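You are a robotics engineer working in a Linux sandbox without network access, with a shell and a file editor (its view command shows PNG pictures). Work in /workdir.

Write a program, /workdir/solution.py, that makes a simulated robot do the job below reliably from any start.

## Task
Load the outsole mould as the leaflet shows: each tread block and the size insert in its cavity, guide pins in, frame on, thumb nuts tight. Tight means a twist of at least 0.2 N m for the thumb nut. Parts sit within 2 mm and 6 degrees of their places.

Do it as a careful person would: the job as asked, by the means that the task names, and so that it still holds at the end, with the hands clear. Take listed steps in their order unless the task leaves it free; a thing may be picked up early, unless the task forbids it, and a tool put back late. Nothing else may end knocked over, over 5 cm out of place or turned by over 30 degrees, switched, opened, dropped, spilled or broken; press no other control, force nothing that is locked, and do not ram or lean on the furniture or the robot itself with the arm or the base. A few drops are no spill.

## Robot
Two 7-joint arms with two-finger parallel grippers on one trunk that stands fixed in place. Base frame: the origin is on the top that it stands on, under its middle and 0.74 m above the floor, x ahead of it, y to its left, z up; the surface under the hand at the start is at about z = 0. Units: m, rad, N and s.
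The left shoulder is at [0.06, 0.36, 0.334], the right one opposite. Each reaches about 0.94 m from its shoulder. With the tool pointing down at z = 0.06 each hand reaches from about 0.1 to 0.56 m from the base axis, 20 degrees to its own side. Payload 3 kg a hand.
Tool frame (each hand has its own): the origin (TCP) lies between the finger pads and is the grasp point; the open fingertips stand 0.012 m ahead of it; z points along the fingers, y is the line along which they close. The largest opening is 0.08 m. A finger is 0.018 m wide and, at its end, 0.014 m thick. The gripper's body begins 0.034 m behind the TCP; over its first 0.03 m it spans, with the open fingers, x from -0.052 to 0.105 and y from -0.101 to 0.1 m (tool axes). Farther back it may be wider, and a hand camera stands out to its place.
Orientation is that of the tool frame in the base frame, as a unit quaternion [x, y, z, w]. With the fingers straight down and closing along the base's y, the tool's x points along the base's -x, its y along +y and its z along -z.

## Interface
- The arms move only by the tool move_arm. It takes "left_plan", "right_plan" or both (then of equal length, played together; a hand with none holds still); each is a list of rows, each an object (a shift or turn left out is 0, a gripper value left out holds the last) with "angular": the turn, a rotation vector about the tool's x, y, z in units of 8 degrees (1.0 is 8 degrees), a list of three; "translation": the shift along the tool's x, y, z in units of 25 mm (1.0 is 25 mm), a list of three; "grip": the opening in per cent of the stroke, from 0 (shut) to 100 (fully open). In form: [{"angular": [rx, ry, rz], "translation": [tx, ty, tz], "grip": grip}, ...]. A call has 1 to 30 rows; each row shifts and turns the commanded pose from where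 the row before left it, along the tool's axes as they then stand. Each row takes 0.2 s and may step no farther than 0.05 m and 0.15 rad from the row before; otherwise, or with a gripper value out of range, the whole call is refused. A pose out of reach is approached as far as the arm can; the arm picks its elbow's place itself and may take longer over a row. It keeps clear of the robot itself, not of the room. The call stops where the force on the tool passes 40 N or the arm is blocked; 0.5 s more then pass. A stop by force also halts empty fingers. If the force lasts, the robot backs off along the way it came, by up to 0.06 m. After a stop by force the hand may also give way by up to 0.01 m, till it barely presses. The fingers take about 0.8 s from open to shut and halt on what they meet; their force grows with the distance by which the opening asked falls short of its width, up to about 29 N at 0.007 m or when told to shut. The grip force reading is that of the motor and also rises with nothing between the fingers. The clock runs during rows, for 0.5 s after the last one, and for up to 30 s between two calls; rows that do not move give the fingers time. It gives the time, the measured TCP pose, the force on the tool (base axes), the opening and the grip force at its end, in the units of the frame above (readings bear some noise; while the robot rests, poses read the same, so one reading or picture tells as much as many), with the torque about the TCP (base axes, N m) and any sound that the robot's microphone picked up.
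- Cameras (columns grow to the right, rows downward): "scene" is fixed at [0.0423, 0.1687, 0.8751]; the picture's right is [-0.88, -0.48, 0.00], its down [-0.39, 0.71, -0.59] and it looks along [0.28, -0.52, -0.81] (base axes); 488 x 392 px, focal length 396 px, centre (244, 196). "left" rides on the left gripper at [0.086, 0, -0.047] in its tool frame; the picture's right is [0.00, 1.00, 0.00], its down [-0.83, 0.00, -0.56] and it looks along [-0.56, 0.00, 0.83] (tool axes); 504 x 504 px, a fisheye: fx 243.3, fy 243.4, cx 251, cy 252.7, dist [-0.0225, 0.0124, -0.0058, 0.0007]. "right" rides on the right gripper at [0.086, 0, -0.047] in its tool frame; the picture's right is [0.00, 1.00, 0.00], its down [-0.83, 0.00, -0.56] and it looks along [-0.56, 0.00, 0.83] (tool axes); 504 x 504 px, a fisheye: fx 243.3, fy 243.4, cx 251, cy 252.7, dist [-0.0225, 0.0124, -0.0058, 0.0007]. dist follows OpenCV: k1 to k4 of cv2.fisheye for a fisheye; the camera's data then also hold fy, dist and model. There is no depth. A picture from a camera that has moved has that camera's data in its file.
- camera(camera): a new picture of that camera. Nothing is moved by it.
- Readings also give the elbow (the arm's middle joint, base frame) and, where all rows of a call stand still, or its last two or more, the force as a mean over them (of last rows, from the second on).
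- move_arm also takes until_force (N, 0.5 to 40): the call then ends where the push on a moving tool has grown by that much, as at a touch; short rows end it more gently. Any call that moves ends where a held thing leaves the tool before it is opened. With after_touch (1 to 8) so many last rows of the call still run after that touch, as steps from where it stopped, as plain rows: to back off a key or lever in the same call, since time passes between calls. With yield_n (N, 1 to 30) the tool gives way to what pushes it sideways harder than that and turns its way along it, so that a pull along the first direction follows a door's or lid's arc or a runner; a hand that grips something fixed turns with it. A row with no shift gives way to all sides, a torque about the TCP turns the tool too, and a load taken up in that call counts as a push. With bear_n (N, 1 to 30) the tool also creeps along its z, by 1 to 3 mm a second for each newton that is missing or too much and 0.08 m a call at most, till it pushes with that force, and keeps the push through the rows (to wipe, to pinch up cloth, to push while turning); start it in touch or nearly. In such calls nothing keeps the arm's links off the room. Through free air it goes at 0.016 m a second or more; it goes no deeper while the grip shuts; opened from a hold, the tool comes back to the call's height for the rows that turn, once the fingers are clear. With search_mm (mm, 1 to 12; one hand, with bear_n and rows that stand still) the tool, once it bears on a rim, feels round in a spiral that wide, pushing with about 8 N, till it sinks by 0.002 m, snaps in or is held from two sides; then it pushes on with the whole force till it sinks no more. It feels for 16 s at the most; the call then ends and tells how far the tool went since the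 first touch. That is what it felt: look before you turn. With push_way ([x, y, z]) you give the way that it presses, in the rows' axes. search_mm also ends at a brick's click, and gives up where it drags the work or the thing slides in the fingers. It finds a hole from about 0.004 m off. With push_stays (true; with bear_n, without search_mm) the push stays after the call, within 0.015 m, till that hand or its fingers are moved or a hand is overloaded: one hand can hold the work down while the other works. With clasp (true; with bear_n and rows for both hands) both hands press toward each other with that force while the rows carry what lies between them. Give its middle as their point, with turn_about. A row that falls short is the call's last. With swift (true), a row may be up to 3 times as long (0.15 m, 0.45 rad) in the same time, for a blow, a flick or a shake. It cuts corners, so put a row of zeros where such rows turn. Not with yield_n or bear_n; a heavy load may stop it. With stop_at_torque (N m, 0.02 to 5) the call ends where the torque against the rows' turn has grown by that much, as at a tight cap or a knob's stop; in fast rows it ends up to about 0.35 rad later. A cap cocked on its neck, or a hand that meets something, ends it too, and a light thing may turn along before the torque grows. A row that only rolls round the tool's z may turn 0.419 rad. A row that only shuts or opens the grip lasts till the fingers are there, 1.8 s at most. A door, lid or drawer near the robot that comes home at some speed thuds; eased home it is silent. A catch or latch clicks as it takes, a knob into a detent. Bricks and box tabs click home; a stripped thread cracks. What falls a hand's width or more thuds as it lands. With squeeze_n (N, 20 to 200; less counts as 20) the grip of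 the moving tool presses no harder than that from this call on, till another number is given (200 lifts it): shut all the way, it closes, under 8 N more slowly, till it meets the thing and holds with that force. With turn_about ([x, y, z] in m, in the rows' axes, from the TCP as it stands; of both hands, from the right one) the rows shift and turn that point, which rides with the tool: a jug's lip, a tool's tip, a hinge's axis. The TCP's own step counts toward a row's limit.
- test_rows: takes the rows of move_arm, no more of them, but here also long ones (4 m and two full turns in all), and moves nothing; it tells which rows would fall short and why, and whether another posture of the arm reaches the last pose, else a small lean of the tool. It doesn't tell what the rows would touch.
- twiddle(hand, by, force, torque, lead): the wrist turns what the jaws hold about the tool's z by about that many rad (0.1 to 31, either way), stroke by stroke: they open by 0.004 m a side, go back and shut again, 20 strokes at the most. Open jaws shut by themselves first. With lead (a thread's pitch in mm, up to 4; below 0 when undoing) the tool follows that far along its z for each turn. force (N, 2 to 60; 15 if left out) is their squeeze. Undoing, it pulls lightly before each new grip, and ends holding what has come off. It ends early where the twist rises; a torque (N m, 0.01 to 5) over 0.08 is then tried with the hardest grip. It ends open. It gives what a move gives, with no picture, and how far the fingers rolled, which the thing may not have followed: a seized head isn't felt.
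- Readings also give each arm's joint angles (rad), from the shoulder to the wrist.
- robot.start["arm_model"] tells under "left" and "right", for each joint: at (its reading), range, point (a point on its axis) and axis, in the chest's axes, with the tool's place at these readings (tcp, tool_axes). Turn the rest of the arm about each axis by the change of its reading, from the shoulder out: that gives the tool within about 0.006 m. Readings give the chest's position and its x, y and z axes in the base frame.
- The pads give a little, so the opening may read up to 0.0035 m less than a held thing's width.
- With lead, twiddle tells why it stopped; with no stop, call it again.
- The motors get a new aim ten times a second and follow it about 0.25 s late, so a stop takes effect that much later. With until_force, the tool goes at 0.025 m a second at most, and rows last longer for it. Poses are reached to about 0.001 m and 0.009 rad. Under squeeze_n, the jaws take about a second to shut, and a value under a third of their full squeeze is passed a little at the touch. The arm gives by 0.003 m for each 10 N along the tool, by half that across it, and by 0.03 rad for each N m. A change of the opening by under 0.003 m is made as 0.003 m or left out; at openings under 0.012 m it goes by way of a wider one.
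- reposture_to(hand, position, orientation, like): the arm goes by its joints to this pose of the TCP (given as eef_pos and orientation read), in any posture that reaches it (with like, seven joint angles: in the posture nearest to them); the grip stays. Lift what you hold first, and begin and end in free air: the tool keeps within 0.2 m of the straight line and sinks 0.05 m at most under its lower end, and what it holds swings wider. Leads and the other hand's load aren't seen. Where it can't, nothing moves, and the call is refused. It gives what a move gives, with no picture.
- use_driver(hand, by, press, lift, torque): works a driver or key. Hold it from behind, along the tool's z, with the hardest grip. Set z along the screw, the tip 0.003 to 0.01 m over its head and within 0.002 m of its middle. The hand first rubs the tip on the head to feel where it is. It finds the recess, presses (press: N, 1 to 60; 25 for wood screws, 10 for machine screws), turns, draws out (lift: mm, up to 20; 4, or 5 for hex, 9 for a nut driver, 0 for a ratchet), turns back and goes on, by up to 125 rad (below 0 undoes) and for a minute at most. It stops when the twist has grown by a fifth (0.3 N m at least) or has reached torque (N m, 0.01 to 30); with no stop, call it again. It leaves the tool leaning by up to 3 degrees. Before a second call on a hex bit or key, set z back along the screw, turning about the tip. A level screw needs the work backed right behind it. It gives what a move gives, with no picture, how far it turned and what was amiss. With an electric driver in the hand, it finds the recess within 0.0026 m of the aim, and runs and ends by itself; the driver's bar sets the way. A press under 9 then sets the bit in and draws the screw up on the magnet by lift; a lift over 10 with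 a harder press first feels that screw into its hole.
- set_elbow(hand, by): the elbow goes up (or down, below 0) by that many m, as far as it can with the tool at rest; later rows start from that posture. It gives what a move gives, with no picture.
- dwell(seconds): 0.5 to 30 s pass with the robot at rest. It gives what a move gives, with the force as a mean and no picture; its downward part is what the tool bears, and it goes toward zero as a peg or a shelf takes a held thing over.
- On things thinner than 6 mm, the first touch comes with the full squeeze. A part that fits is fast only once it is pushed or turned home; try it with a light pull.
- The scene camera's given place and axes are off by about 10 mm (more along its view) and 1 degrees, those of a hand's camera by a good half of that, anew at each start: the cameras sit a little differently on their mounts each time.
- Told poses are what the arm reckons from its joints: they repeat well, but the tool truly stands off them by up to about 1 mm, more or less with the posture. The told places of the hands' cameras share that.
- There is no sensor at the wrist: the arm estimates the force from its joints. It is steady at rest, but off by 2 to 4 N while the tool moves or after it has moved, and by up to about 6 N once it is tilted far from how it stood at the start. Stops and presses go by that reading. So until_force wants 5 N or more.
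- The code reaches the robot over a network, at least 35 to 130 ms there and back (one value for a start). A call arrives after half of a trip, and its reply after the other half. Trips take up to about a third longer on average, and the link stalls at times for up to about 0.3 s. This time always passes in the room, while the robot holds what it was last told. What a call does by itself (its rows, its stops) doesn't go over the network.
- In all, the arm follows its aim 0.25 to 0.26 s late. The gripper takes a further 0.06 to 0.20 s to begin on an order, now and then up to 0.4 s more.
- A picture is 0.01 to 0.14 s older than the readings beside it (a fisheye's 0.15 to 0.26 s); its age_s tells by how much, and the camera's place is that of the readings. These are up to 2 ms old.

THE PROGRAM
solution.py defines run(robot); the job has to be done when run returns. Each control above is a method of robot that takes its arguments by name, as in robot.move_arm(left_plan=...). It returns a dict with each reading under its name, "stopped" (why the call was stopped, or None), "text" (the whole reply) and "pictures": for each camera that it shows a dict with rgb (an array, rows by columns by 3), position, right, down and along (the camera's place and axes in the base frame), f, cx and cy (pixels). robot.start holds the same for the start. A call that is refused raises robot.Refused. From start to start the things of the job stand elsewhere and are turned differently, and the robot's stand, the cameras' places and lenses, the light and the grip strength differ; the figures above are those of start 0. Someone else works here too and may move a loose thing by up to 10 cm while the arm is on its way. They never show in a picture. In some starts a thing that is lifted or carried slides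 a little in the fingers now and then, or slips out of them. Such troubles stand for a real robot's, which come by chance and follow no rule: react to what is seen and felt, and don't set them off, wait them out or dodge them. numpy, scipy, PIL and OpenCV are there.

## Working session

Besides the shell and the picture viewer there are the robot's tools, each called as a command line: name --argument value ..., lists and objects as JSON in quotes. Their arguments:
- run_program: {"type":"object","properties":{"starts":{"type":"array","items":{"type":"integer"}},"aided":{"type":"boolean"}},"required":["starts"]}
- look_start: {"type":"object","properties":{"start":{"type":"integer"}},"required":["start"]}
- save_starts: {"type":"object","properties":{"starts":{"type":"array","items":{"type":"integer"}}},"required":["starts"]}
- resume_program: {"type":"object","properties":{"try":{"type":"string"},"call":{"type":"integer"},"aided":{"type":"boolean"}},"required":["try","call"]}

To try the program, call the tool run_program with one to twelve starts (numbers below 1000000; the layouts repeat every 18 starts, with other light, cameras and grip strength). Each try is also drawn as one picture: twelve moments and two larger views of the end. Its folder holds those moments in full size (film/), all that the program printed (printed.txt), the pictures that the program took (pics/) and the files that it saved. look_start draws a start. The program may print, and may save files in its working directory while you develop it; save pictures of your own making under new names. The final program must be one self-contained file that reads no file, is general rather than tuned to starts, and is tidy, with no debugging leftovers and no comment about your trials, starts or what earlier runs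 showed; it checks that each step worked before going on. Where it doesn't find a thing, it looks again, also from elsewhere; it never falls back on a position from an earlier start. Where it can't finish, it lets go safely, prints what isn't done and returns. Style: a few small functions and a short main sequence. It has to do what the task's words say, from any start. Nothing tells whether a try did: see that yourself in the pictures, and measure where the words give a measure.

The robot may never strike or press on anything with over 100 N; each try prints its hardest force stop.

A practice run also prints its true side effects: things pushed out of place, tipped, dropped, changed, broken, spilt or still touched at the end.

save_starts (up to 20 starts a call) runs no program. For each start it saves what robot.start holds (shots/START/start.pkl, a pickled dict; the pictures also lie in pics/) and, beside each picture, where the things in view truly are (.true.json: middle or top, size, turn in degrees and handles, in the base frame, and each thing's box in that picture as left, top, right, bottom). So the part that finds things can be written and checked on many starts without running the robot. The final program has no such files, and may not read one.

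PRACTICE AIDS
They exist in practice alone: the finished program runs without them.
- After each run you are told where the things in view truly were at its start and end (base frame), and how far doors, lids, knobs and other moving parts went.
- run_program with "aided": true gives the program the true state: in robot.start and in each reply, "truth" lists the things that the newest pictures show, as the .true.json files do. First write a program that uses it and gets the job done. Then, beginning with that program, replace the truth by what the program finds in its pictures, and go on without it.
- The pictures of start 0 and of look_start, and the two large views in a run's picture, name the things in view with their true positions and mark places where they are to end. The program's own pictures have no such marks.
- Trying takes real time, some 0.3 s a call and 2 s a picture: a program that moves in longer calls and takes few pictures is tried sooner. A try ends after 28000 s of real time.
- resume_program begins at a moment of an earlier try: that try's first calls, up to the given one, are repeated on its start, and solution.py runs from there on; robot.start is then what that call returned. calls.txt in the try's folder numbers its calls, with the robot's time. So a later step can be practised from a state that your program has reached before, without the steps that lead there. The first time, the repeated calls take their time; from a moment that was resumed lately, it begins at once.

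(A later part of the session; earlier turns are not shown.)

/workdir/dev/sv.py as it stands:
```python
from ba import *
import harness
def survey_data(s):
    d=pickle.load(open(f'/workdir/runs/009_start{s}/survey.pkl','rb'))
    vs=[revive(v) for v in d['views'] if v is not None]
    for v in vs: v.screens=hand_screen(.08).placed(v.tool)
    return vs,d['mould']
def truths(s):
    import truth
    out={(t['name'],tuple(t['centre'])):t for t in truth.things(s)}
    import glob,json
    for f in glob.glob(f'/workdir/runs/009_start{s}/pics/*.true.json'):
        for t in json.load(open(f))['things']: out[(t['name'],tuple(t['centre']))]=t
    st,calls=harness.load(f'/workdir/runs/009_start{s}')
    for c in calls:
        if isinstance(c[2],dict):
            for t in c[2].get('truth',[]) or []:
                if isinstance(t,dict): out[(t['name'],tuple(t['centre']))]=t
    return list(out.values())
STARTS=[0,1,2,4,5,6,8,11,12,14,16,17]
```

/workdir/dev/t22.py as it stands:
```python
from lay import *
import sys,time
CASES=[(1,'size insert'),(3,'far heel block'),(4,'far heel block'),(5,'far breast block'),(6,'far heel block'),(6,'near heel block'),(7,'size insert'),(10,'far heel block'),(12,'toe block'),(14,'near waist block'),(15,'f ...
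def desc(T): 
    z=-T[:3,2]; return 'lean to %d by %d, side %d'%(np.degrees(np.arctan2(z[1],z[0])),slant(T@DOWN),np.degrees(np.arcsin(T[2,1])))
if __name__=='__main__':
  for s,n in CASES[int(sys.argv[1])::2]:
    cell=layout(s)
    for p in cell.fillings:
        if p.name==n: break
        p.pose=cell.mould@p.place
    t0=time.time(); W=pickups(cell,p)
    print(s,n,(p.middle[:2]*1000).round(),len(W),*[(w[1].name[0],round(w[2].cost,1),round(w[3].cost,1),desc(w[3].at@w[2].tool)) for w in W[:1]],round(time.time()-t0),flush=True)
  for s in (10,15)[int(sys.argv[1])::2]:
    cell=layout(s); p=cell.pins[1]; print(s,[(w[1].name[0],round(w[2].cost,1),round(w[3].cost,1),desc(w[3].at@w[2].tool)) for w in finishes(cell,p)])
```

run_program --starts '[66,46,69,37,43,38,45,49]' --aided true

```text
start 66: the program ran to its end; ended at 1324 s after 645 calls; force stops 30, the hardest at 59 N; side effects: none; picture: runs/032_start66/film.png
truly, at the start (base frame, m): orange tread block middle [0.629, -0.624, 0.01], turned 51.0 degrees; black tread block middle [0.325, -0.609, 0.01], turned -145.0 degrees; grey tread block middle [0.093, -0.509, 0.01], turned -20.0 degrees; grey tread block middle [0.095, -0.595, 0.01], turned 171.0 degrees; black tread block middle [0.301, -0.112, 0.01], turned 66.0 degrees; black tread block middle [0.399, -0.056, 0.01], turned 80.0 degrees; orange tread block middle [0.273, 0.007, 0.01], turned -44.0 degrees; grey tread block middle [0.257, -0.603, 0.01], turned -85.0 degrees; black tread block middle [0.103, 0.042, 0.01], turned -111.0 degrees; black tread block middle [0.528, -0.038, 0.01], turned -84.0 degrees; orange tread block middle [0.185, -0.545, 0.01], turned -92.0 degrees; brass size insert middle [0.059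, -0.158, 0.008], turned -25.0 degrees; blue mould frame middle [0.418, -0.3, 0.016], turned -90.0 degrees; guide pin middle [0.468, -0.008, 0.027], turned 90.0 degrees; guide pin middle [0.468, -0.592, 0.027], turned 90.0 degrees; thumb nut middle [0.419, -0.241, 0.009], turned -120.0 degrees
truly, at the end (base frame, m): orange tread block middle [0.629, -0.624, 0.01], turned 51.0 degrees; black tread block middle [0.325, -0.609, 0.01], turned -145.0 degrees; grey tread block middle [0.093, -0.509, 0.01], turned -20.0 degrees; grey tread block middle [0.095, -0.595, 0.01], turned 171.0 degrees; black tread block middle [0.301, -0.112, 0.01], turned 66.0 degrees; black tread block middle [0.399, -0.056, 0.01], turned 80.0 degrees; grey tread block middle [0.245, -0.57, 0.01], turned 45.0 degrees; black tread block middle [0.261, -0.231, 0.024], turned -90.0 degrees; black tread block middle [0.227, -0.193, 0.024], turned -90.0 degrees; orange tread block middle [0.26, -0.192, 0.024], turned -90.0 degrees; brass size insert middle [0.242, -0.27, 0.022], turned -90.0 degrees; blue mould frame middle [0.418, -0.3, 0.016], turned -90.0 degrees; guide pin middle [0.468, -0.008, 0.027], turned 90.0 degrees; guide pin middle [0.468, -0.592, 0.027], turned 90.0 degrees; thumb nut middle [0.419, -0.241, 0.009], turned -120.0 degrees; thumb nut middle [0.174, -0.067, 0.013], turned -177.0 degrees
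end call 641 t 1315
Not done: near breast block, far waist block, far ball block, near waist block, near ball block, far front block, near front block, toe block, heel guide pin, toe guide pin, frame, far thumb nut, near thumb nut
 real 1699 s, in calls 1417 s

start 46: the program ran to its end; ended at 1434 s after 813 calls; force stops 0; side effects: none; picture: runs/032_start46/film.png
truly, at the start (base frame, m): orange tread block middle [0.364, -0.491, 0.01], turned -169.0 degrees; black tread block middle [0.388, -0.61, 0.01], turned -93.0 degrees; grey tread block middle [0.297, -0.458, 0.01], turned 145.0 degrees; grey tread block middle [0.59, -0.518, 0.01], turned -17.0 degrees; black tread block middle [0.082, 0.106, 0.01], turned -146.0 degrees; black tread block middle [0.259, -0.034, 0.01], turned 50.0 degrees; orange tread block middle [0.18, 0.032, 0.01], turned 17.0 degrees; grey tread block middle [0.022, -0.515, 0.01], turned 170.0 degrees; black tread block middle [0.081, -0.184, 0.01], turned -56.0 degrees; black tread block middle [0.33, 0.066, 0.01], turned -18.0 degrees; orange tread block middle [0.117, -0.481, 0.01], turned 119.0 degrees; brass size insert middle [0.101, -0.085, 0.008], turned -97.0 degrees; blue mould frame middle [0.407, -0.245, 0.016], turned -90.0 degrees; guide pin middle [0.468, 0.042, 0.027], turned 90.0 degrees; guide pin middle [0.468, -0.542, 0.027], turned 90.0 degrees; thumb nut middle [0.395, 0.029, 0.009], turned -163.0 degrees
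truly, at the end (base frame, m): orange tread block middle [0.251, -0.363, 0.024], turned -90.0 degrees; black tread block middle [0.225, -0.333, 0.024], turned -90.0 degrees; grey tread block middle [0.267, -0.332, 0.024], turned -90.0 degrees; grey tread block middle [0.223, -0.298, 0.024], turned -90.0 degrees; black tread block middle [0.268, -0.299, 0.024], turned -90.0 degrees; black tread block middle [0.224, -0.26, 0.024], turned -90.0 degrees; orange tread block middle [0.263, -0.26, 0.024], turned -90.0 degrees; grey tread block middle [0.228, -0.18, 0.024], turned -90.0 degrees; black tread block middle [0.261, -0.181, 0.024], turned -90.0 degrees; black tread block middle [0.227, -0.143, 0.024], turned -90.0 degrees; orange tread block middle [0.26, -0.142, 0.024], turned -91.0 degrees; brass size insert middle [0.242, -0.22, 0.022], turned -90.0 degrees; blue mould frame middle [0.245, -0.25, 0.024], turned -90.0 degrees; guide pin middle [0.296, -0.12, 0.026], turned 93.0 degrees; guide pin middle [0.195, -0.385, 0.026], turned 130.0 degrees; thumb nut middle [0.301, -0.245, 0.037], turned 134.0 degrees
end call 808 t 1425
Not done: nothing
 real 1709 s, in calls 1543 s

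start 69: the program ran to its end; ended at 1163 s after 635 calls; force stops 2, the hardest at 40 N; side effects: none; picture: runs/032_start69/film.png
truly, at the start (base frame, m): orange tread block middle [0.482, -0.555, 0.01], turned -98.0 degrees; black tread block middle [0.133, -0.533, 0.01], turned 2.0 degrees; grey tread block middle [0.129, -0.46, 0.01], turned 18.0 degrees; grey tread block middle [0.288, -0.474, 0.01], turned -158.0 degrees; black tread block middle [0.154, -0.235, 0.01], turned 137.0 degrees; black tread block middle [0.303, 0.031, 0.01], turned 23.0 degrees; orange tread block middle [0.063, 0.129, 0.01], turned -10.0 degrees; grey tread block middle [0.388, -0.542, 0.01], turned 16.0 degrees; black tread block middle [0.182, 0.085, 0.01], turned -96.0 degrees; black tread block middle [0.404, -0.002, 0.01], turned -166.0 degrees; orange tread block middle [0.335, -0.408, 0.01], turned 1.0 degrees; brass size insert middle [0.056, -0.141, 0.008], turned 45.0 degrees; blue mould frame middle [0.412, -0.202, 0.016], turned -90.0 degrees; guide pin middle [0.468, 0.092, 0.027], turned 90.0 degrees; guide pin middle [0.468, -0.492, 0.027], turned 90.0 degrees; thumb nut middle [0.275, 0.098, 0.009], turned 141.0 degrees
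truly, at the end (base frame, m): orange tread block middle [0.25, -0.313, 0.024], turned -90.0 degrees; black tread block middle [0.225, -0.283, 0.024], turned -90.0 degrees; grey tread block middle [0.267, -0.282, 0.024], turned -90.0 degrees; grey tread block middle [0.224, -0.248, 0.024], turned -90.0 degrees; black tread block middle [0.268, -0.248, 0.024], turned -90.0 degrees; black tread block middle [0.225, -0.21, 0.024], turned -90.0 degrees; orange tread block middle [0.264, -0.211, 0.024], turned -90.0 degrees; grey tread block middle [0.229, -0.13, 0.024], turned -90.0 degrees; black tread block middle [0.26, -0.131, 0.024], turned -90.0 degrees; black tread block middle [0.227, -0.093, 0.024], turned -90.0 degrees; orange tread block middle [0.26, -0.091, 0.024], turned -90.0 degrees; brass size insert middle [0.242, -0.17, 0.022], turned -90.0 degrees; blue mould frame middle [0.246, -0.2, 0.024], turned -90.0 degrees; guide pin middle [0.296, -0.07, 0.026], turned 109.0 degrees; guide pin middle [0.195, -0.335, 0.026], turned 145.0 degrees; thumb nut middle [0.189, -0.155, 0.037], turned 0.0 degrees
truly, parts that move: right upper tongue turns from 0 (shut) to 75 (open) degrees: -0 at the start, -0 to -0 on the way, -0 at the end
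end call 630 t 1153
Not done: nothing
 real 1495 s, in calls 1318 s

start 37: the program ran to its end; ended at 681 s after 411 calls; force stops 0; side effects: none; picture: runs/032_start37/film.png
truly, at the start (base frame, m): orange tread block middle [0.129, -0.643, 0.01], turned 180.0 degrees; black tread block middle [0.535, -0.649, 0.01], turned -82.0 degrees; grey tread block middle [0.341, -0.609, 0.01], turned -117.0 degrees; grey tread block middle [0.259, -0.572, 0.01], turned -93.0 degrees; black tread block middle [0.081, -0.198, 0.01], turned -141.0 degrees; black tread block middle [0.293, -0.115, 0.01], turned -60.0 degrees; orange tread block middle [0.384, -0.041, 0.01], turned -125.0 degrees; grey tread block middle [0.407, -0.651, 0.01], turned -84.0 degrees; black tread block middle [0.179, -0.049, 0.01], turned -141.0 degrees; black tread block middle [0.378, -0.137, 0.01], turned 118.0 degrees; orange tread block middle [0.119, -0.56, 0.01], turned -37.0 degrees; brass size insert middle [0.434, -0.163, 0.008], turned -3.0 degrees; blue mould frame middle [0.418, -0.35, 0.016], turned -90.0 degrees; guide pin middle [0.468, -0.058, 0.027], turned 90.0 degrees; guide pin middle [0.468, -0.642, 0.027], turned 90.0 degrees; thumb nut middle [0.555, -0.026, 0.009], turned 145.0 degrees
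truly, at the end (base frame, m): orange tread block middle [0.25, -0.464, 0.024], turned -90.0 degrees; black tread block middle [0.225, -0.433, 0.024], turned -90.0 degrees; grey tread block middle [0.268, -0.432, 0.024], turned -90.0 degrees; grey tread block middle [0.223, -0.398, 0.024], turned -90.0 degrees; black tread block middle [0.267, -0.399, 0.024], turned -90.0 degrees; black tread block middle [0.224, -0.36, 0.024], turned -90.0 degrees; orange tread block middle [0.264, -0.361, 0.024], turned -90.0 degrees; grey tread block middle [0.229, -0.28, 0.024], turned -90.0 degrees; black tread block middle [0.26, -0.281, 0.024], turned -90.0 degrees; black tread block middle [0.228, -0.243, 0.024], turned -90.0 degrees; orange tread block middle [0.26, -0.242, 0.024], turned -90.0 degrees; brass size insert middle [0.242, -0.32, 0.022], turned -90.0 degrees; blue mould frame middle [0.418, -0.35, 0.016], turned -90.0 degrees; guide pin middle [0.296, -0.22, 0.026], turned -30.0 degrees; guide pin middle [0.195, -0.485, 0.026], turned 130.0 degrees; thumb nut middle [0.555, -0.026, 0.009], turned 145.0 degrees
end call 406 t 665
Not done: frame, far thumb nut, near thumb nut
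 real 836 s, in calls 735 s

start 43: the program ran to its end; ended at 1120 s after 632 calls; force stops 2, the hardest at 40 N; side effects: none; picture: runs/032_start43/film.png
truly, at the start (base frame, m): orange tread block middle [0.515, -0.381, 0.01], turned 149.0 degrees; black tread block middle [0.364, -0.347, 0.01], turned 133.0 degrees; grey tread block middle [0.228, -0.333, 0.01], turned -102.0 degrees; grey tread block middle [0.053, -0.133, 0.01], turned 60.0 degrees; black tread block middle [0.305, 0.236, 0.01], turned -86.0 degrees; black tread block middle [0.228, 0.167, 0.01], turned -150.0 degrees; orange tread block middle [0.131, 0.225, 0.01], turned -114.0 degrees; grey tread block middle [0.294, -0.375, 0.01], turned 98.0 degrees; black tread block middle [0.091, 0.054, 0.01], turned -54.0 degrees; black tread block middle [0.394, 0.271, 0.01], turned -60.0 degrees; orange tread block middle [0.292, -0.267, 0.01], turned 163.0 degrees; brass size insert middle [0.103, -0.04, 0.008], turned 131.0 degrees; blue mould frame middle [0.412, -0.049, 0.016], turned -91.0 degrees; guide pin middle [0.468, 0.242, 0.027], turned 90.0 degrees; guide pin middle [0.468, -0.342, 0.027], turned 90.0 degrees; thumb nut middle [0.388, 0.154, 0.009], turned 173.0 degrees
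truly, at the end (base frame, m): orange tread block middle [0.25, -0.164, 0.024], turned -90.0 degrees; black tread block middle [0.225, -0.133, 0.024], turned -90.0 degrees; grey tread block middle [0.267, -0.133, 0.024], turned -90.0 degrees; grey tread block middle [0.223, -0.097, 0.024], turned -90.0 degrees; black tread block middle [0.267, -0.099, 0.024], turned -90.0 degrees; black tread block middle [0.224, -0.06, 0.024], turned -90.0 degrees; orange tread block middle [0.263, -0.061, 0.024], turned -90.0 degrees; grey tread block middle [0.229, 0.02, 0.024], turned -90.0 degrees; black tread block middle [0.26, 0.019, 0.024], turned -90.0 degrees; black tread block middle [0.227, 0.057, 0.024], turned -90.0 degrees; orange tread block middle [0.261, 0.058, 0.024], turned -90.0 degrees; brass size insert middle [0.242, -0.02, 0.022], turned -90.0 degrees; blue mould frame middle [0.246, -0.05, 0.024], turned -90.0 degrees; guide pin middle [0.296, 0.08, 0.026], turned -131.0 degrees; guide pin middle [0.195, -0.185, 0.026], turned 30.0 degrees; thumb nut middle [0.301, -0.045, 0.037], turned 130.0 degrees
end call 628 t 1112
Not done: nothing
 real 1410 s, in calls 1278 s

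start 38: the program ran to its end; ended at 849 s after 320 calls; force stops 0; side effects: none; picture: runs/032_start38/film.png
truly, at the start (base frame, m): orange tread block middle [0.393, -0.561, 0.01], turned -152.0 degrees; black tread block middle [0.415, -0.686, 0.01], turned -68.0 degrees; grey tread block middle [0.082, -0.668, 0.01], turned 180.0 degrees; grey tread block middle [0.056, -0.588, 0.01], turned -104.0 degrees; black tread block middle [0.136, -0.019, 0.01], turned 139.0 degrees; black tread block middle [0.222, -0.1, 0.01], turned 51.0 degrees; orange tread block middle [0.323, -0.015, 0.01], turned -20.0 degrees; grey tread block middle [0.24, -0.609, 0.01], turned -144.0 degrees; black tread block middle [0.13, -0.14, 0.01], turned -99.0 degrees; black tread block middle [0.402, -0.138, 0.01], turned -134.0 degrees; orange tread block middle [0.126, -0.579, 0.01], turned -145.0 degrees; brass size insert middle [0.129, -0.226, 0.008], turned 74.0 degrees; blue mould frame middle [0.412, -0.353, 0.016], turned -90.0 degrees; guide pin middle [0.468, -0.058, 0.027], turned 90.0 degrees; guide pin middle [0.468, -0.642, 0.027], turned 90.0 degrees; thumb nut middle [0.417, -0.243, 0.013], turned -4.0 degrees
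truly, at the end (base frame, m): orange tread block middle [0.393, -0.561, 0.01], turned -152.0 degrees; black tread block middle [0.415, -0.686, 0.01], turned -68.0 degrees; grey tread block middle [0.082, -0.668, 0.01], turned 180.0 degrees; grey tread block middle [0.056, -0.588, 0.01], turned -104.0 degrees; black tread block middle [0.222, -0.1, 0.01], turned 51.0 degrees; orange tread block middle [0.323, -0.015, 0.01], turned -20.0 degrees; grey tread block middle [0.24, -0.609, 0.01], turned -144.0 degrees; black tread block middle [0.13, -0.14, 0.01], turned -99.0 degrees; black tread block middle [0.402, -0.138, 0.01], turned -134.0 degrees; orange tread block middle [0.126, -0.579, 0.01], turned -145.0 degrees; brass size insert middle [0.055, -0.255, 0.008], turned 79.0 degrees; blue mould frame middle [0.412, -0.353, 0.016], turned -90.0 degrees; guide pin middle [0.468, -0.058, 0.027], turned 90.0 degrees; guide pin middle [0.468, -0.642, 0.027], turned 90.0 degrees; thumb nut middle [0.417, -0.243, 0.013], turned -4.0 degrees; thumb nut middle [0.346, -0.696, 0.009], turned 17.0 degrees
end call 318 t 847
Not done: size insert, far heel block, far breast block, near heel block, near breast block, far waist block, far ball block, near waist block, near ball block, far front block, near front block, toe block, heel guide pin, toe guide pin, frame, far thumb nut, near thumb nut
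 real 1180 s, in calls 682 s

start 45: the program ran to its end; ended at 1037 s after 601 calls; force stops 1, the hardest at 40 N; side effects: none; picture: runs/032_start45/film.png
truly, at the start (base frame, m): orange tread block middle [0.589, -0.321, 0.01], turned -52.0 degrees; black tread block middle [0.348, -0.257, 0.01], turned 17.0 degrees; grey tread block middle [0.098, -0.075, 0.01], turned -87.0 degrees; grey tread block middle [0.066, -0.18, 0.01], turned 29.0 degrees; black tread block middle [0.277, 0.169, 0.01], turned -89.0 degrees; black tread block middle [0.565, 0.259, 0.01], turned 44.0 degrees; orange tread block middle [0.475, 0.292, 0.01], turned 50.0 degrees; grey tread block middle [0.14, -0.243, 0.01], turned -17.0 degrees; black tread block middle [0.09, 0.123, 0.01], turned 73.0 degrees; black tread block middle [0.394, 0.284, 0.01], turned -137.0 degrees; orange tread block middle [0.327, -0.326, 0.01], turned -21.0 degrees; brass size insert middle [0.205, 0.234, 0.008], turned -74.0 degrees; blue mould frame middle [0.418, -0.05, 0.016], turned -90.0 degrees; guide pin middle [0.468, 0.242, 0.027], turned 90.0 degrees; guide pin middle [0.468, -0.342, 0.027], turned 90.0 degrees; thumb nut middle [0.183, 0.168, 0.009], turned -145.0 degrees
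truly, at the end (base frame, m): orange tread block middle [0.25, -0.164, 0.024], turned -90.0 degrees; black tread block middle [0.225, -0.133, 0.024], turned -90.0 degrees; grey tread block middle [0.267, -0.132, 0.024], turned -90.0 degrees; grey tread block middle [0.223, -0.098, 0.024], turned -90.0 degrees; black tread block middle [0.267, -0.099, 0.024], turned -90.0 degrees; black tread block middle [0.224, -0.06, 0.024], turned -90.0 degrees; orange tread block middle [0.263, -0.061, 0.024], turned -90.0 degrees; grey tread block middle [0.228, 0.02, 0.024], turned -90.0 degrees; black tread block middle [0.26, 0.019, 0.024], turned -89.0 degrees; black tread block middle [0.227, 0.058, 0.024], turned -90.0 degrees; orange tread block middle [0.26, 0.059, 0.024], turned -90.0 degrees; brass size insert middle [0.242, -0.02, 0.022], turned -90.0 degrees; blue mould frame middle [0.245, -0.05, 0.024], turned -90.0 degrees; guide pin middle [0.296, 0.08, 0.026], turned -130.0 degrees; guide pin middle [0.195, -0.185, 0.026], turned 30.0 degrees; thumb nut middle [0.189, -0.005, 0.037], turned 164.0 degrees
end call 597 t 1028
Not done: nothing
 real 1336 s, in calls 1207 s

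start 49: the program ran to its end; ended at 1094 s after 621 calls; force stops 2, the hardest at 40 N; side effects: none; picture: runs/032_start49/film.png
truly, at the start (base frame, m): orange tread block middle [0.371, -0.245, 0.01], turned -97.0 degrees; black tread block middle [0.335, -0.317, 0.01], turned -177.0 degrees; grey tread block middle [0.399, -0.338, 0.01], turned -17.0 degrees; grey tread block middle [0.221, -0.296, 0.01], turned 150.0 degrees; grey tread block middle [0.568, -0.38, 0.01], turned -111.0 degrees; black tread block middle [0.411, 0.173, 0.01], turned -78.0 degrees; black tread block middle [0.293, 0.159, 0.01], turned 10.0 degrees; blue mould frame middle [0.418, -0.05, 0.016], turned -90.0 degrees; guide pin middle [0.468, 0.242, 0.027], turned 90.0 degrees; guide pin middle [0.468, -0.342, 0.027], turned 90.0 degrees; thumb nut middle [0.323, 0.168, 0.009], turned -119.0 degrees; thumb nut middle [0.55, -0.312, 0.009], turned 97.0 degrees; card tube middle [0.335, -0.483, 0.08], turned 90.0 degrees; leaflet middle [0.597, -0.05, 0.133], turned -90.0 degrees; card tube middle [0.245, -0.483, 0.08], turned 90.0 degrees; left instep block middle [0.42, 0.373, 0.024], turned -177.0 degrees
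truly, at the end (base frame, m): orange tread block middle [0.249, -0.164, 0.024], turned -90.0 degrees; black tread block middle [0.224, -0.133, 0.024], turned -90.0 degrees; grey tread block middle [0.267, -0.133, 0.024], turned -90.0 degrees; grey tread block middle [0.223, -0.097, 0.024], turned -90.0 degrees; black tread block middle [0.268, -0.099, 0.024], turned -90.0 degrees; black tread block middle [0.224, -0.06, 0.024], turned -90.0 degrees; orange tread block middle [0.264, -0.061, 0.024], turned -90.0 degrees; grey tread block middle [0.228, 0.02, 0.024], turned -90.0 degrees; black tread block middle [0.26, 0.02, 0.024], turned -90.0 degrees; black tread block middle [0.226, 0.057, 0.024], turned -90.0 degrees; orange tread block middle [0.26, 0.058, 0.024], turned -90.0 degrees; brass size insert middle [0.242, -0.02, 0.022], turned -90.0 degrees; blue mould frame middle [0.245, -0.051, 0.024], turned -90.0 degrees; guide pin middle [0.296, 0.08, 0.026], turned -128.0 degrees; guide pin middle [0.195, -0.185, 0.026], turned 32.0 degrees; thumb nut middle [0.301, -0.045, 0.037], turned 56.0 degrees
end call 617 t 1086
Not done: nothing
 real 1419 s, in calls 1265 s
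```

```bash
cd /workdir && cat runs/032_start66/log.txt | cut -c1-220 | sed -n 1,140p
```

```text
   view 0 0.93
   view 90 0.94
   view 180 0
   view -90 0.91
right 3 mount [  2.2  -0.4  -1.2 -11.3  -0.8  -5.1  -5.2  -0.4   6.1] rms 0.27
mould [ 244.42 -299.82] -89.72074973702634
   view 0 0.88
   view 90 0.89
   view 180 0.87
   view -90 0.7
left 4 mount [ 3.3  5.4 -2.   1.5 -5.7 -5.8  0.4  0.4 -6.3] rms 0.18
mould [ 244.85 -300.2 ] -90.08158001493968
frame 0.94 [ -1.05 173.79  12.32   2.41  -2.97   3.93] leaflet [ -2.23 351.     0.     0.     0.     6.34]
   noticed size insert 0.93 [-142. -187.    8.] TRUE [ 0.8  0.2 -0. ] yaw -0 tilt 0
   noticed far heel block 0.92 [246. -59.  10.] TRUE [-0.5  0.7  0. ] yaw -0 tilt 0
   noticed far front block 0.90 [ 210. -152.   10.] TRUE [0.3 0.6 0. ] yaw 0 tilt 0
   noticed near front block 0.89 [308.  80.  10.] TRUE [ 0.7 -0.7  0.1] yaw -0 tilt 0
   noticed near ball block 0.89 [ 295. -148.   10.] TRUE [-1.1  0.4 -0.1] yaw -1 tilt 0
   noticed near breast block 0.87 [303.  13.  10.] TRUE [-0.3 -0.3  0. ] yaw -0 tilt 0
   noticed far breast block 0.87 [-342. -143.   10.] TRUE [ 0.2 -0.   0.2] yaw 0 tilt 0
   noticed near waist block 0.85 [-245.  153.   10.] TRUE [ 0.3 -0.8  0.2] yaw 0 tilt 0
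   noticed far waist block 0.85 [-307.   27.   10.] TRUE [1.1 0.1 0. ] yaw 1 tilt 0
   noticed near heel block 0.85 [-263.  283.   10.] TRUE [ 0.1 -0.4  0.1] yaw -0 tilt 0
   noticed far ball block 0.84 [-188.   54.   10.] TRUE [1.6 0.4 0.1] yaw -0 tilt 0
   noticed toe block 0.82 [322. 386.  10.] TRUE [-1.6 -1.4 -0. ] yaw -0 tilt 0
   examined far thumb nut 0.68 slant 88 [ 83.5 -22.2  26.2] 3 TRUE [-0.5 -0.4  0.8] yaw -66 tilt 90 call 43
   examined near thumb nut 0.76 slant 2 [-59.4 173.9   8.8] 3 TRUE [0.2 0.  0.2] yaw -112 tilt 0 call 50
size insert call 50 t 100
   relay far thumb nut left tilt 45 28 slant 88 61 width 25 4.4 0.7 0.8 
   confirm far thumb nut 0.67 [-0.0 1.2 -0.4 | 0.6 0.0 -0.0] TRUE [0.5 0.3 0.8] yaw -65 tilt 90
   grip 17.5 of 25.4 [0.7 -0.2 -0.3 | 0.0 0.1 -0.0]
   REFUSED 58 reposture_to it found no way there; nothing moved
   REFUSED 59 reposture_to it found no way there; nothing moved
size insert call 64 t 132
   direct size insert left tilt 12 12 slant 0 0 width 22 0.5 0.8 0.7 
   confirm size insert 0.86 [1.9 0.2 -0.0 | 0.0 0.0 -0.0] TRUE [-1.   0.8  0. ] yaw -0 tilt 0
   grip 21.5 of 22.0 [-0.3 0.5 0.2 | 0.0 -0.0 -0.2]
   mould 0.84 [0.0 -0.1 -0.2 | 0.1 -0.1 -0.1]
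   down 0.6 [0.2 0.3 0.6 | -0.2 -0.0 0.1] [1.5 2.2 1.6] TRUE [0.2 0.2 0.3] yaw 0 tilt 0
   height 0.7 tilt 12 [0.7 3.9 5.5] TRUE [0.2 0.2 0.3] yaw 0 tilt 0
far heel block call 82 t 161
   relay far heel block right tilt 28 28 slant 0 0 width 10 1.1 0.7 1.1 
   confirm far heel block 0.87 [-0.1 0.8 -0.1 | -0.0 -0.0 0.2] TRUE [-1.3  0.6  0.1] yaw -0 tilt 0
   grip 9.2 of 10.0 [-0.3 -0.1 0.7 | 0.2 -0.1 0.1]
far heel block call 95 t 184
   direct far heel block left tilt 0 0 slant 0 0 width 10 0.0 0.7 0.4 
   confirm far heel block 0.82 [0.2 0.2 -0.1 | 0.0 -0.1 -1.0] TRUE [-0.  -0.3  0.1] yaw 0 tilt 0
   grip 9.2 of 10.0 [-0.1 -0.4 -0.0 | 0.0 -0.2 -0.1]
   mould 0.86 [-0.6 0.1 0.0 | -0.0 -0.1 -0.1]
   down 0.0 [1.7 -0.2 0.0 | 0.0 -0.2 -0.0] [ 0.9 -2.9 -0.8] TRUE [-0.7 -0.3  0.1] yaw 0 tilt 1
   height 0.2 tilt 0 [1.1 0.7 0.5] TRUE [-0.7 -0.3  0.1] yaw 0 tilt 0
far breast block call 115 t 218
   direct far breast block left tilt 22 22 slant 0 0 width 16 1.2 0.8 0.7 
   confirm far breast block 0.83 [0.4 -0.2 -0.2 | 0.1 -0.0 -0.1] TRUE [0.6 0.2 0.2] yaw 0 tilt 0
   grip 14.5 of 16.0 [-0.3 0.5 0.2 | 0.1 -0.0 -0.1]
   mould 0.82 [0.2 -0.4 0.8 | 0.1 -0.1 -0.0]
   down -1.0 [-0.2 -0.0 -1.0 | 0.0 0.2 0.0] [0.7 1.3 1.3] TRUE [ 0.8  0.2 -0.7] yaw 0 tilt 0
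   height -0.6 tilt 22 [1.7 1.7 2.1] TRUE [ 0.8  0.2 -0.7] yaw 0 tilt 0
near heel block call 132 t 241
   direct near heel block left tilt 12 12 slant 0 0 width 10 0.5 0.6 0.6 
   confirm near heel block 0.85 [0.7 0.4 -0.2 | 0.0 0.1 0.0] TRUE [-0.5  0.2  0.2] yaw -0 tilt 0
   grip 8.9 of 10.0 [-0.4 0.3 -0.0 | 0.4 0.1 0.1]
   mould 0.80 [0.2 -0.6 -0.5 | 0.0 0.1 -0.2]
   down 0.0 [0.1 -0.1 0.0 | -0.1 -0.1 0.2] [0.  0.2 3.1] TRUE [0.3 0.4 0.3] yaw 0 tilt 0
   height 0.1 tilt 12 [-0.2  1.4  5.4] TRUE [0.3 0.4 0.3] yaw 0 tilt 0
near breast block call 151 t 266
   relay near breast block right tilt 0 0 slant 0 0 width 10 0.0 1.1 1.2 
   confirm near breast block 0.78 [0.7 1.3 -0.4 | 0.1 0.1 -0.5] TRUE [-1.6  0.3  0.4] yaw 0 tilt 0
   grip 9.2 of 10.0 [0.1 0.1 0.5 | 0.0 0.0 0.2]
near breast block: stopped in row 3 (right hand): the force on the tool passed its limit at 40 N (the readings are from after the stop); the commanded pose is now the measured one
near breast block call 169 t 304
   relay near breast block right tilt 0 0 slant 0 0 width 10 0.0 1.4 1.2 
   confirm near breast block 0.83 [-0.3 -0.2 -0.2 | 0.0 0.0 0.5] TRUE [ 0.6 -0.5  0.2] yaw -0 tilt 0
   grip 9.2 of 10.0 [-0.7 -0.4 -0.1 | 0.1 -0.1 0.2]
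near breast block: stopped in row 3 (right hand): the force on the tool passed its limit at 51 N (the readings are from after the stop); the commanded pose is now the measured one
near breast block call 185 t 340
   relay near breast block right tilt 0 0 slant 0 0 width 10 0.0 1.4 1.2 
   confirm near breast block 0.82 [0.5 -0.2 -0.2 | 0.0 0.1 0.4] TRUE [ 1.  -0.   0.2] yaw -0 tilt 0
   grip 9.2 of 10.0 [-0.1 -0.1 0.2 | 0.1 -0.2 -0.1]
near breast block: stopped in row 3 (right hand): the force on the tool passed its limit at 45 N (the readings are from after the stop); the commanded pose is now the measured one
near breast block call 201 t 375
   relay near breast block right tilt 0 0 slant 0 0 width 10 0.0 1.4 1.2 
   confirm near breast block 0.84 [0.4 -0.2 -0.2 | -0.0 0.1 0.4] TRUE [1.1 0.1 0.2] yaw -0 tilt 0
   grip 9.2 of 10.0 [-0.1 -0.1 0.4 | -0.0 -0.1 -0.2]
near breast block: stopped in row 3 (right hand): the force on the tool passed its limit at 40 N (the readings are from after the stop); the commanded pose is now the measured one
near breast block call 217 t 407
   relay near breast block right tilt 0 0 slant 0 0 width 10 0.0 1.4 1.2 
   confirm near breast block 0.85 [-0.1 0.4 -0.2 | -0.0 0.1 0.1] TRUE [ 0.9 -1.   0.2] yaw -0 tilt 0
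   grip 9.2 of 10.0 [-0.5 0.1 -0.3 | -0.1 -0.1 -0.2]
near breast block: stopped in row 3 (right hand): the force on the tool passed its limit at 46 N (the readings are from after the stop); the commanded pose is now the measured one
near breast block call 233 t 439
   relay near breast block right tilt 0 0 slant 0 0 width 10 0.0 1.4 1.2 
   confirm near breast block 0.86 [0.2 0.0 -0.2 | 0.0 0.1 0.2] TRUE [ 1.4 -1.   0.2] yaw -0 tilt 0
   grip 9.2 of 10.0 [0.3 0.0 0.0 | 0.3 -0.2 0.1]
near breast block: stopped in row 3 (right hand): the force on the tool passed its limit at 44 N (the readings are from after the stop); the commanded pose is now the measured one
near breast block call 249 t 471
   relay near breast block right tilt 0 0 slant 0 0 width 10 0.0 1.4 1.2 
   confirm near breast block 0.82 [0.1 -0.4 -0.1 | 0.0 0.0 0.4] TRUE [ 1.2 -0.6  0.1] yaw -0 tilt 0
   grip 9.2 of 10.0 [-0.3 -0.2 -0.0 | 0.1 -0.1 -0.0]
near breast block: stopped in row 3 (right hand): the force on the tool passed its limit at 42 N (the readings are from after the stop); the commanded pose is now the measured one
near breast block call 265 t 504
   relay near breast block right tilt 0 0 slant 0 0 width 10 0.0 1.4 1.2 
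   confirm near breast block 0.86 [0.1 0.1 -0.2 | -0.0 0.1 0.1] TRUE [ 0.5 -0.9  0.2] yaw -0 tilt 0
   grip 9.2 of 10.0 [-0.3 -0.4 0.3 | -0.0 -0.3 0.1]
near breast block: stopped in row 3 (right hand): the force on the tool passed its limit at 53 N (the readings are from after the stop); the commanded pose is now the measured one
near breast block call 281 t 536
   relay near breast block right tilt 0 0 slant 0 0 width 10 0.0 1.4 1.2 
   confirm near breast block 0.86 [0.0 -0.3 -0.2 | -0.0 0.1 0.2] TRUE [ 0.3 -0.7  0.2] yaw -0 tilt 0
   grip 9.2 of 10.0 [-0.5 -0.1 0.1 | 0.0 -0.2 0.2]
near breast block: stopped in row 3 (right hand): the force on the tool passed its limit at 40 N (the readings are from after the stop); the commanded pose is now the measured one
near breast block call 297 t 570
   relay near breast block right tilt 0 0 slant 0 0 width 10 0.0 1.4 1.2 
   confirm near breast block 0.85 [0.3 -0.1 -0.2 | 0.0 0.1 0.4] TRUE [1.2 0.  0.2] yaw -0 tilt 0
   grip 9.2 of 10.0 [-0.5 -0.1 0.2 | -0.1 -0.1 0.0]
near breast block: stopped in row 3 (right hand): the force on the tool passed its limit at 40 N (the readings are from after the stop); the commanded pose is now the measured one
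near breast block call 313 t 603
   relay near breast block right tilt 0 0 slant 0 0 width 10 0.0 1.4 1.2 
   confirm near breast block 0.84 [0.5 -0.3 -0.2 | -0.0 0.1 0.5] TRUE [1.  0.1 0.2] yaw -1 tilt 0
   grip 9.2 of 10.0 [-0.1 -0.1 -0.2 | -0.2 -0.3 -0.0]
near breast block: stopped in row 3 (right hand): the force on the tool passed its limit at 59 N (the readings are from after the stop); the commanded pose is now the measured one
near breast block call 329 t 637
   relay near breast block right tilt 0 0 slant 0 0 width 10 0.0 1.4 1.2 
   confirm near breast block 0.84 [0.8 -0.2 -0.1 | -0.0 0.0 -0.1] TRUE [ 0.8 -0.2  0.1] yaw 0 tilt 0
   grip 9.2 of 10.0 [-0.6 0.1 0.5 | 0.2 -0.2 0.1]
near breast block: stopped in row 3 (right hand): the force on the tool passed its limit at 41 N (the readings are from after the stop); the commanded pose is now the measured one
near breast block call 345 t 672
   relay near breast block right tilt 0 0 slant 0 0 width 10 0.0 1.4 1.2 
   confirm near breast block 0.83 [0.4 0.0 -0.2 | 0.0 0.1 0.6] TRUE [ 1.2 -0.1  0.2] yaw -1 tilt 0
   grip 9.2 of 10.0 [-1.0 -0.1 0.6 | -0.3 0.3 0.1]
near breast block: stopped in row 3 (right hand): the force on the tool passed its limit at 40 N (the readings are from after the stop); the commanded pose is now the measured one
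near breast block call 361 t 709
   relay near breast block right tilt 0 0 slant 0 0 width 10 0.0 1.4 1.2 
   confirm near breast block 0.85 [1.0 -0.1 -0.2 | 0.0 0.1 0.0] TRUE [ 0.7 -0.4  0.2] yaw -0 tilt 0
   grip 9.2 of 10.0 [-0.5 0.1 -0.1 | -0.1 0.2 0.1]
near breast block: stopped in row 3 (right hand): the force on the tool passed its limit at 43 N (the readings are from after the stop); the commanded pose is now the measured one
near breast block call 377 t 744
   relay near breast block right tilt 0 0 slant 0 0 width 10 0.0 1.4 1.2 
   confirm near breast block 0.84 [0.4 0.1 -0.2 | 0.0 0.1 0.1] TRUE [ 1.3 -0.1  0.2] yaw -0 tilt 0
   grip 9.2 of 10.0 [-0.3 -0.2 -0.1 | -0.1 0.2 -0.2]
near breast block: stopped in row 3 (right hand): the force on the tool passed its limit at 40 N (the readings are from after the stop); the commanded pose is now the measured one
```

```bash
cd /workdir && cat dev/calls.py | head -30; python dev/calls.py 032_start66 152 186 330 | cut -c1-420; cat dev/at.py
```

```text
import sys; sys.path.insert(0,'/workdir/dev')
import harness,numpy as np
np.set_printoptions(precision=1,suppress=True,linewidth=200)
d=sys.argv[1]; a,b=int(sys.argv[2]),int(sys.argv[3]); st,calls=harness.load('/workdir/runs/'+d)
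for i,(n,k,o) in enumerate(calls,1):
    if a<=i<=b:
        if isinstance(o,str): print(i,n,'REFUSED',o[:150]); continue
        if n=='camera': print(i,'camera',k['camera']); continue
        h=k.get('hand') or ('left' if 'left_plan' in k else 'right')
        extra=[l for l in o['text'].splitlines() if not l.startswith(('left_','right_','clock','chest','truth'))]
        print(i,n[:6],h[0],{a:b for a,b in k.items() if a not in('left_plan','right_plan','hand','camera','position','orientation','like')} or '','t%.1f'%o['clock'],np.array(o[h+'_eef_pos'])*1000,'gap %.1f'%(o[h+'_finger_gap']*1000),'F',np.array(o[h+'_force']),'T',np.round(o[h+'_ft_torque'],2).tolist(),' '.join(extra)[:int(sys.argv[4]) if len(sys.argv)>4 else 120])
152 move_a l  t270.6 [ 226.  -180.2  113.3] gap 0.0 F [ 0.8 -0.7 -1.2] T [-0.15, -0.11, -0.14] left joints allow a turn about the tool's z of: [4.014, -3.142]
153 repost l  t273.2 [520.5 200.  330.5] gap 0.0 F [ 0.9 -0.2 -1.3] T [-0.1, -0.08, -0.04] 
154 repost l  t275.5 [353.9 566.4 360.2] gap 0.0 F [ 0.8 -0.8 -0.8] T [0.06, -0.09, -0.09] 
155 repost r  t278.0 [ 283.9 -638.9   68.7] gap 20.1 F [-1.5 -0.3 -0.9] T [0.03, -0.13, 0.12] 
156 camera right
157 move_a r  t279.8 [ 257.1 -604.    48.2] gap 20.1 F [ 0.5 -0.2  0.2] T [-0.06, 0.01, 0.07] right joints allow a turn about the tool's z of: [2.443, -5.061]
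158 move_a r {'until_force': 11} t281.8 [ 257.5 -603.6   22.4] gap 20.1 F [-1.5 -1.   0. ] T [-0.01, -0.26, 0.15] right joints allow a turn about the tool's z of: [2.443, -5.061]
159 move_a r  t283.0 [ 257.4 -603.8   22.6] gap 9.2 F [-1.3 -0.9  0.1] T [-0.02, -0.23, 0.16] right joints allow a turn about the tool's z of: [2.443, -5.061]
160 move_a r  t284.2 [ 283.7 -638.6   68.2] gap 9.2 F [-1.5 -0.8  0. ] T [0.09, -0.16, -0.06] right joints allow a turn about the tool's z of: [2.269, -4.189]
161 repost r  t287.0 [ 493.5 -391.2  132.4] gap 9.2 F [-0.6 -1.4  0.1] T [0.06, -0.17, 0.01] 
162 repost r  t289.8 [228.4 -75.9  68.3] gap 9.2 F [ 0.4 -1.1 -1.7] T [0.18, 0.16, 0.2] 
163 move_a r  t291.3 [188.  -61.9  47.4] gap 9.2 F [0.7 0.4 0.3] T [-0.08, -0.07, 0.08] right joints allow a turn about the tool's z of: [1.745, -5.585] stops so far: 1, the hardest at 40 N stopped in row 3 (right hand): the force on the tool passed its limit at 40 N (the readings are from after the stop); the commanded pose is now the measured one
164 move_a r  t293.5 [228.5 -75.4  70.6] gap 9.2 F [-0.1 -1.  -0.6] T [0.15, -0.06, 0.05] right joints allow a turn about the tool's z of: [1.92, -4.712] stops so far: 1, the hardest at 40 N
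165 repost r  t297.2 [ 461.  -340.1  198.8] gap 9.2 F [-1.  -0.3 -0.8] T [-0.03, -0.15, 0.0] stops so far: 1, the hardest at 40 N
166 repost r  t300.4 [ 276.6 -605.2   68.9] gap 9.2 F [-0.3 -0.5 -0.7] T [0.05, -0.14, 0.11] stops so far: 1, the hardest at 40 N
167 move_a r  t301.6 [ 245.9 -570.6   33.3] gap 9.2 F [-0.1  0.  -0.3] T [-0.02, -0.08, 0.11] right joints allow a turn about the tool's z of: [4.712, -2.967] stops so far: 1, the hardest at 40 N
168 move_a r {'until_force': 11} t303.4 [ 246.2 -570.5   22.4] gap 9.2 F [ 0.1 -1.2 -0.4] T [0.09, -0.03, 0.1] right joints allow a turn about the tool's z of: [4.887, -0.873] stops so far: 1, the hardest at 40 N
169 move_a r  t304.4 [ 246.2 -570.5   22.4] gap 20.1 F [ 0.1 -1.2 -0.4] T [0.1, -0.07, 0.12] right joints allow a turn about the tool's z of: [4.887, -0.873] stops so far: 1, the hardest at 40 N
170 move_a r  t309.6 [ 276.  -604.9   68.7] gap 20.1 F [-0.7 -1.6  0.2] T [0.09, -0.04, 0.02] right joints allow a turn about the tool's z of: [4.538, -1.745] stops so far: 1, the hardest at 40 N
171 repost r  t310.4 [ 275.9 -604.6   68.8] gap 20.1 F [-0.8 -1.3 -0.1] T [0.07, -0.06, 0.01] stops so far: 1, the hardest at 40 N
172 camera right
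173 move_a r  t312.1 [ 245.7 -571.6   48.7] gap 20.1 F [ 0.4 -1.5  0.7] T [0.17, -0.04, 0.12] right joints allow a turn about the tool's z of: [4.712, -1.745] stops so far: 1, the hardest at 40 N
174 move_a r {'until_force': 11} t314.1 [ 246.5 -571.    23.4] gap 20.1 F [ 0.4 -2.1  0.8] T [0.14, 0.07, 0.13] right joints allow a turn about the tool's z of: [4.887, -0.873] stops so far: 1, the hardest at 40 N
175 move_a r  t315.1 [ 246.4 -570.9   23.4] gap 9.2 F [ 0.4 -2.1  1. ] T [0.14, 0.07, 0.13] right joints allow a turn about the tool's z of: [4.887, -0.873] stops so far: 1, the hardest at 40 N
176 move_a r  t316.5 [ 275.9 -604.4   68.3] gap 9.2 F [-1.9 -0.4 -1.4] T [0.05, -0.29, 0.06] right joints allow a turn about the tool's z of: [4.538, -1.745] stops so far: 1, the hardest at 40 N
177 repost r  t320.9 [372.8  -3.6 291.8] gap 9.2 F [-0.9 -1.  -2.8] T [0.14, -0.13, -0.01] stops so far: 1, the hardest at 40 N
178 repost r  t323.4 [228.8 -75.2  69.1] gap 9.2 F [ 0.5 -0.3 -0.3] T [0.08, 0.04, 0.17] stops so far: 1, the hardest at 40 N
179 move_a r  t324.7 [187.3 -58.6  47.6] gap 9.2 F [-1.  -1.4  3.2] T [0.14, -0.13, 0.21] right joints allow a turn about the tool's z of: [1.745, -5.585] stops so far: 2, the hardest at 51 N stopped in row 3 (right hand): the force on the tool passed its limit at 51 N (the readings are from after the stop); the commanded pose is now the measured one
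180 move_a r  t326.5 [229.2 -77.   68.2] gap 9.2 F [-1.4 -1.1 -0.3] T [0.05, -0.2, 0.05] right joints allow a turn about the tool's z of: [1.92, -4.712] stops so far: 2, the hardest at 51 N
181 repost r  t329.9 [473.7 -46.  407.4] gap 9.2 F [-0.8 -1.5 -0.1] T [0.03, -0.21, 0.07] stops so far: 2, the hardest at 51 N
182 repost r  t335.5 [ 275.6 -604.5   68.7] gap 9.2 F [ 0.  -0.6 -0.4] T [0.02, -0.05, 0.11] stops so far: 2, the hardest at 51 N
183 move_a r  t336.8 [ 245.6 -570.1   33.2] gap 9.2 F [-0.4  0.   2. ] T [-0.02, -0.07, 0.04] right joints allow a turn about the tool's z of: [4.712, -2.967] stops so far: 2, the hardest at 51 N
184 move_a r {'until_force': 11} t338.6 [ 246.7 -570.3   23.2] gap 9.2 F [0.4 0.  2.9] T [-0.11, -0.11, -0.02] right joints allow a turn about the tool's z of: [4.887, -0.873] stops so far: 2, the hardest at 51 N
185 move_a r  t339.6 [ 246.6 -570.3   23.1] gap 20.1 F [-0.2  0.7  0. ] T [-0.17, -0.08, -0.01] right joints allow a turn about the tool's z of: [4.887, -0.873] stops so far: 2, the hardest at 51 N
186 move_a r  t345.0 [ 275.5 -604.5   68.7] gap 20.1 F [ 0.1 -0.5  0.2] T [0.04, 0.03, 0.05] right joints allow a turn about the tool's z of: [4.538, -1.745] stops so far: 2, the hardest at 51 N
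from sv import *
import harness,pickle,time
from t22 import desc
def cell_at(run,n,upto=None):
    """the cell as it stood at checkpoint n of a run (readings up to call `upto`)"""
    d='/workdir/runs/'+run; r=harness.Replay(d); states=pickle.load(open(d+'/states.pkl','rb'))
    cell=Cell(r); harness.restore(cell,states[n])
    for c in r.calls[:upto or n]:
        if c[0]!='camera' and isinstance(c[2],dict): cell.readings.update(c[2])
    if upto:
        for a in cell.arms: a.aim=a.tool
    cell.P={p.name:p for p in cell.parts}
    return cell
```

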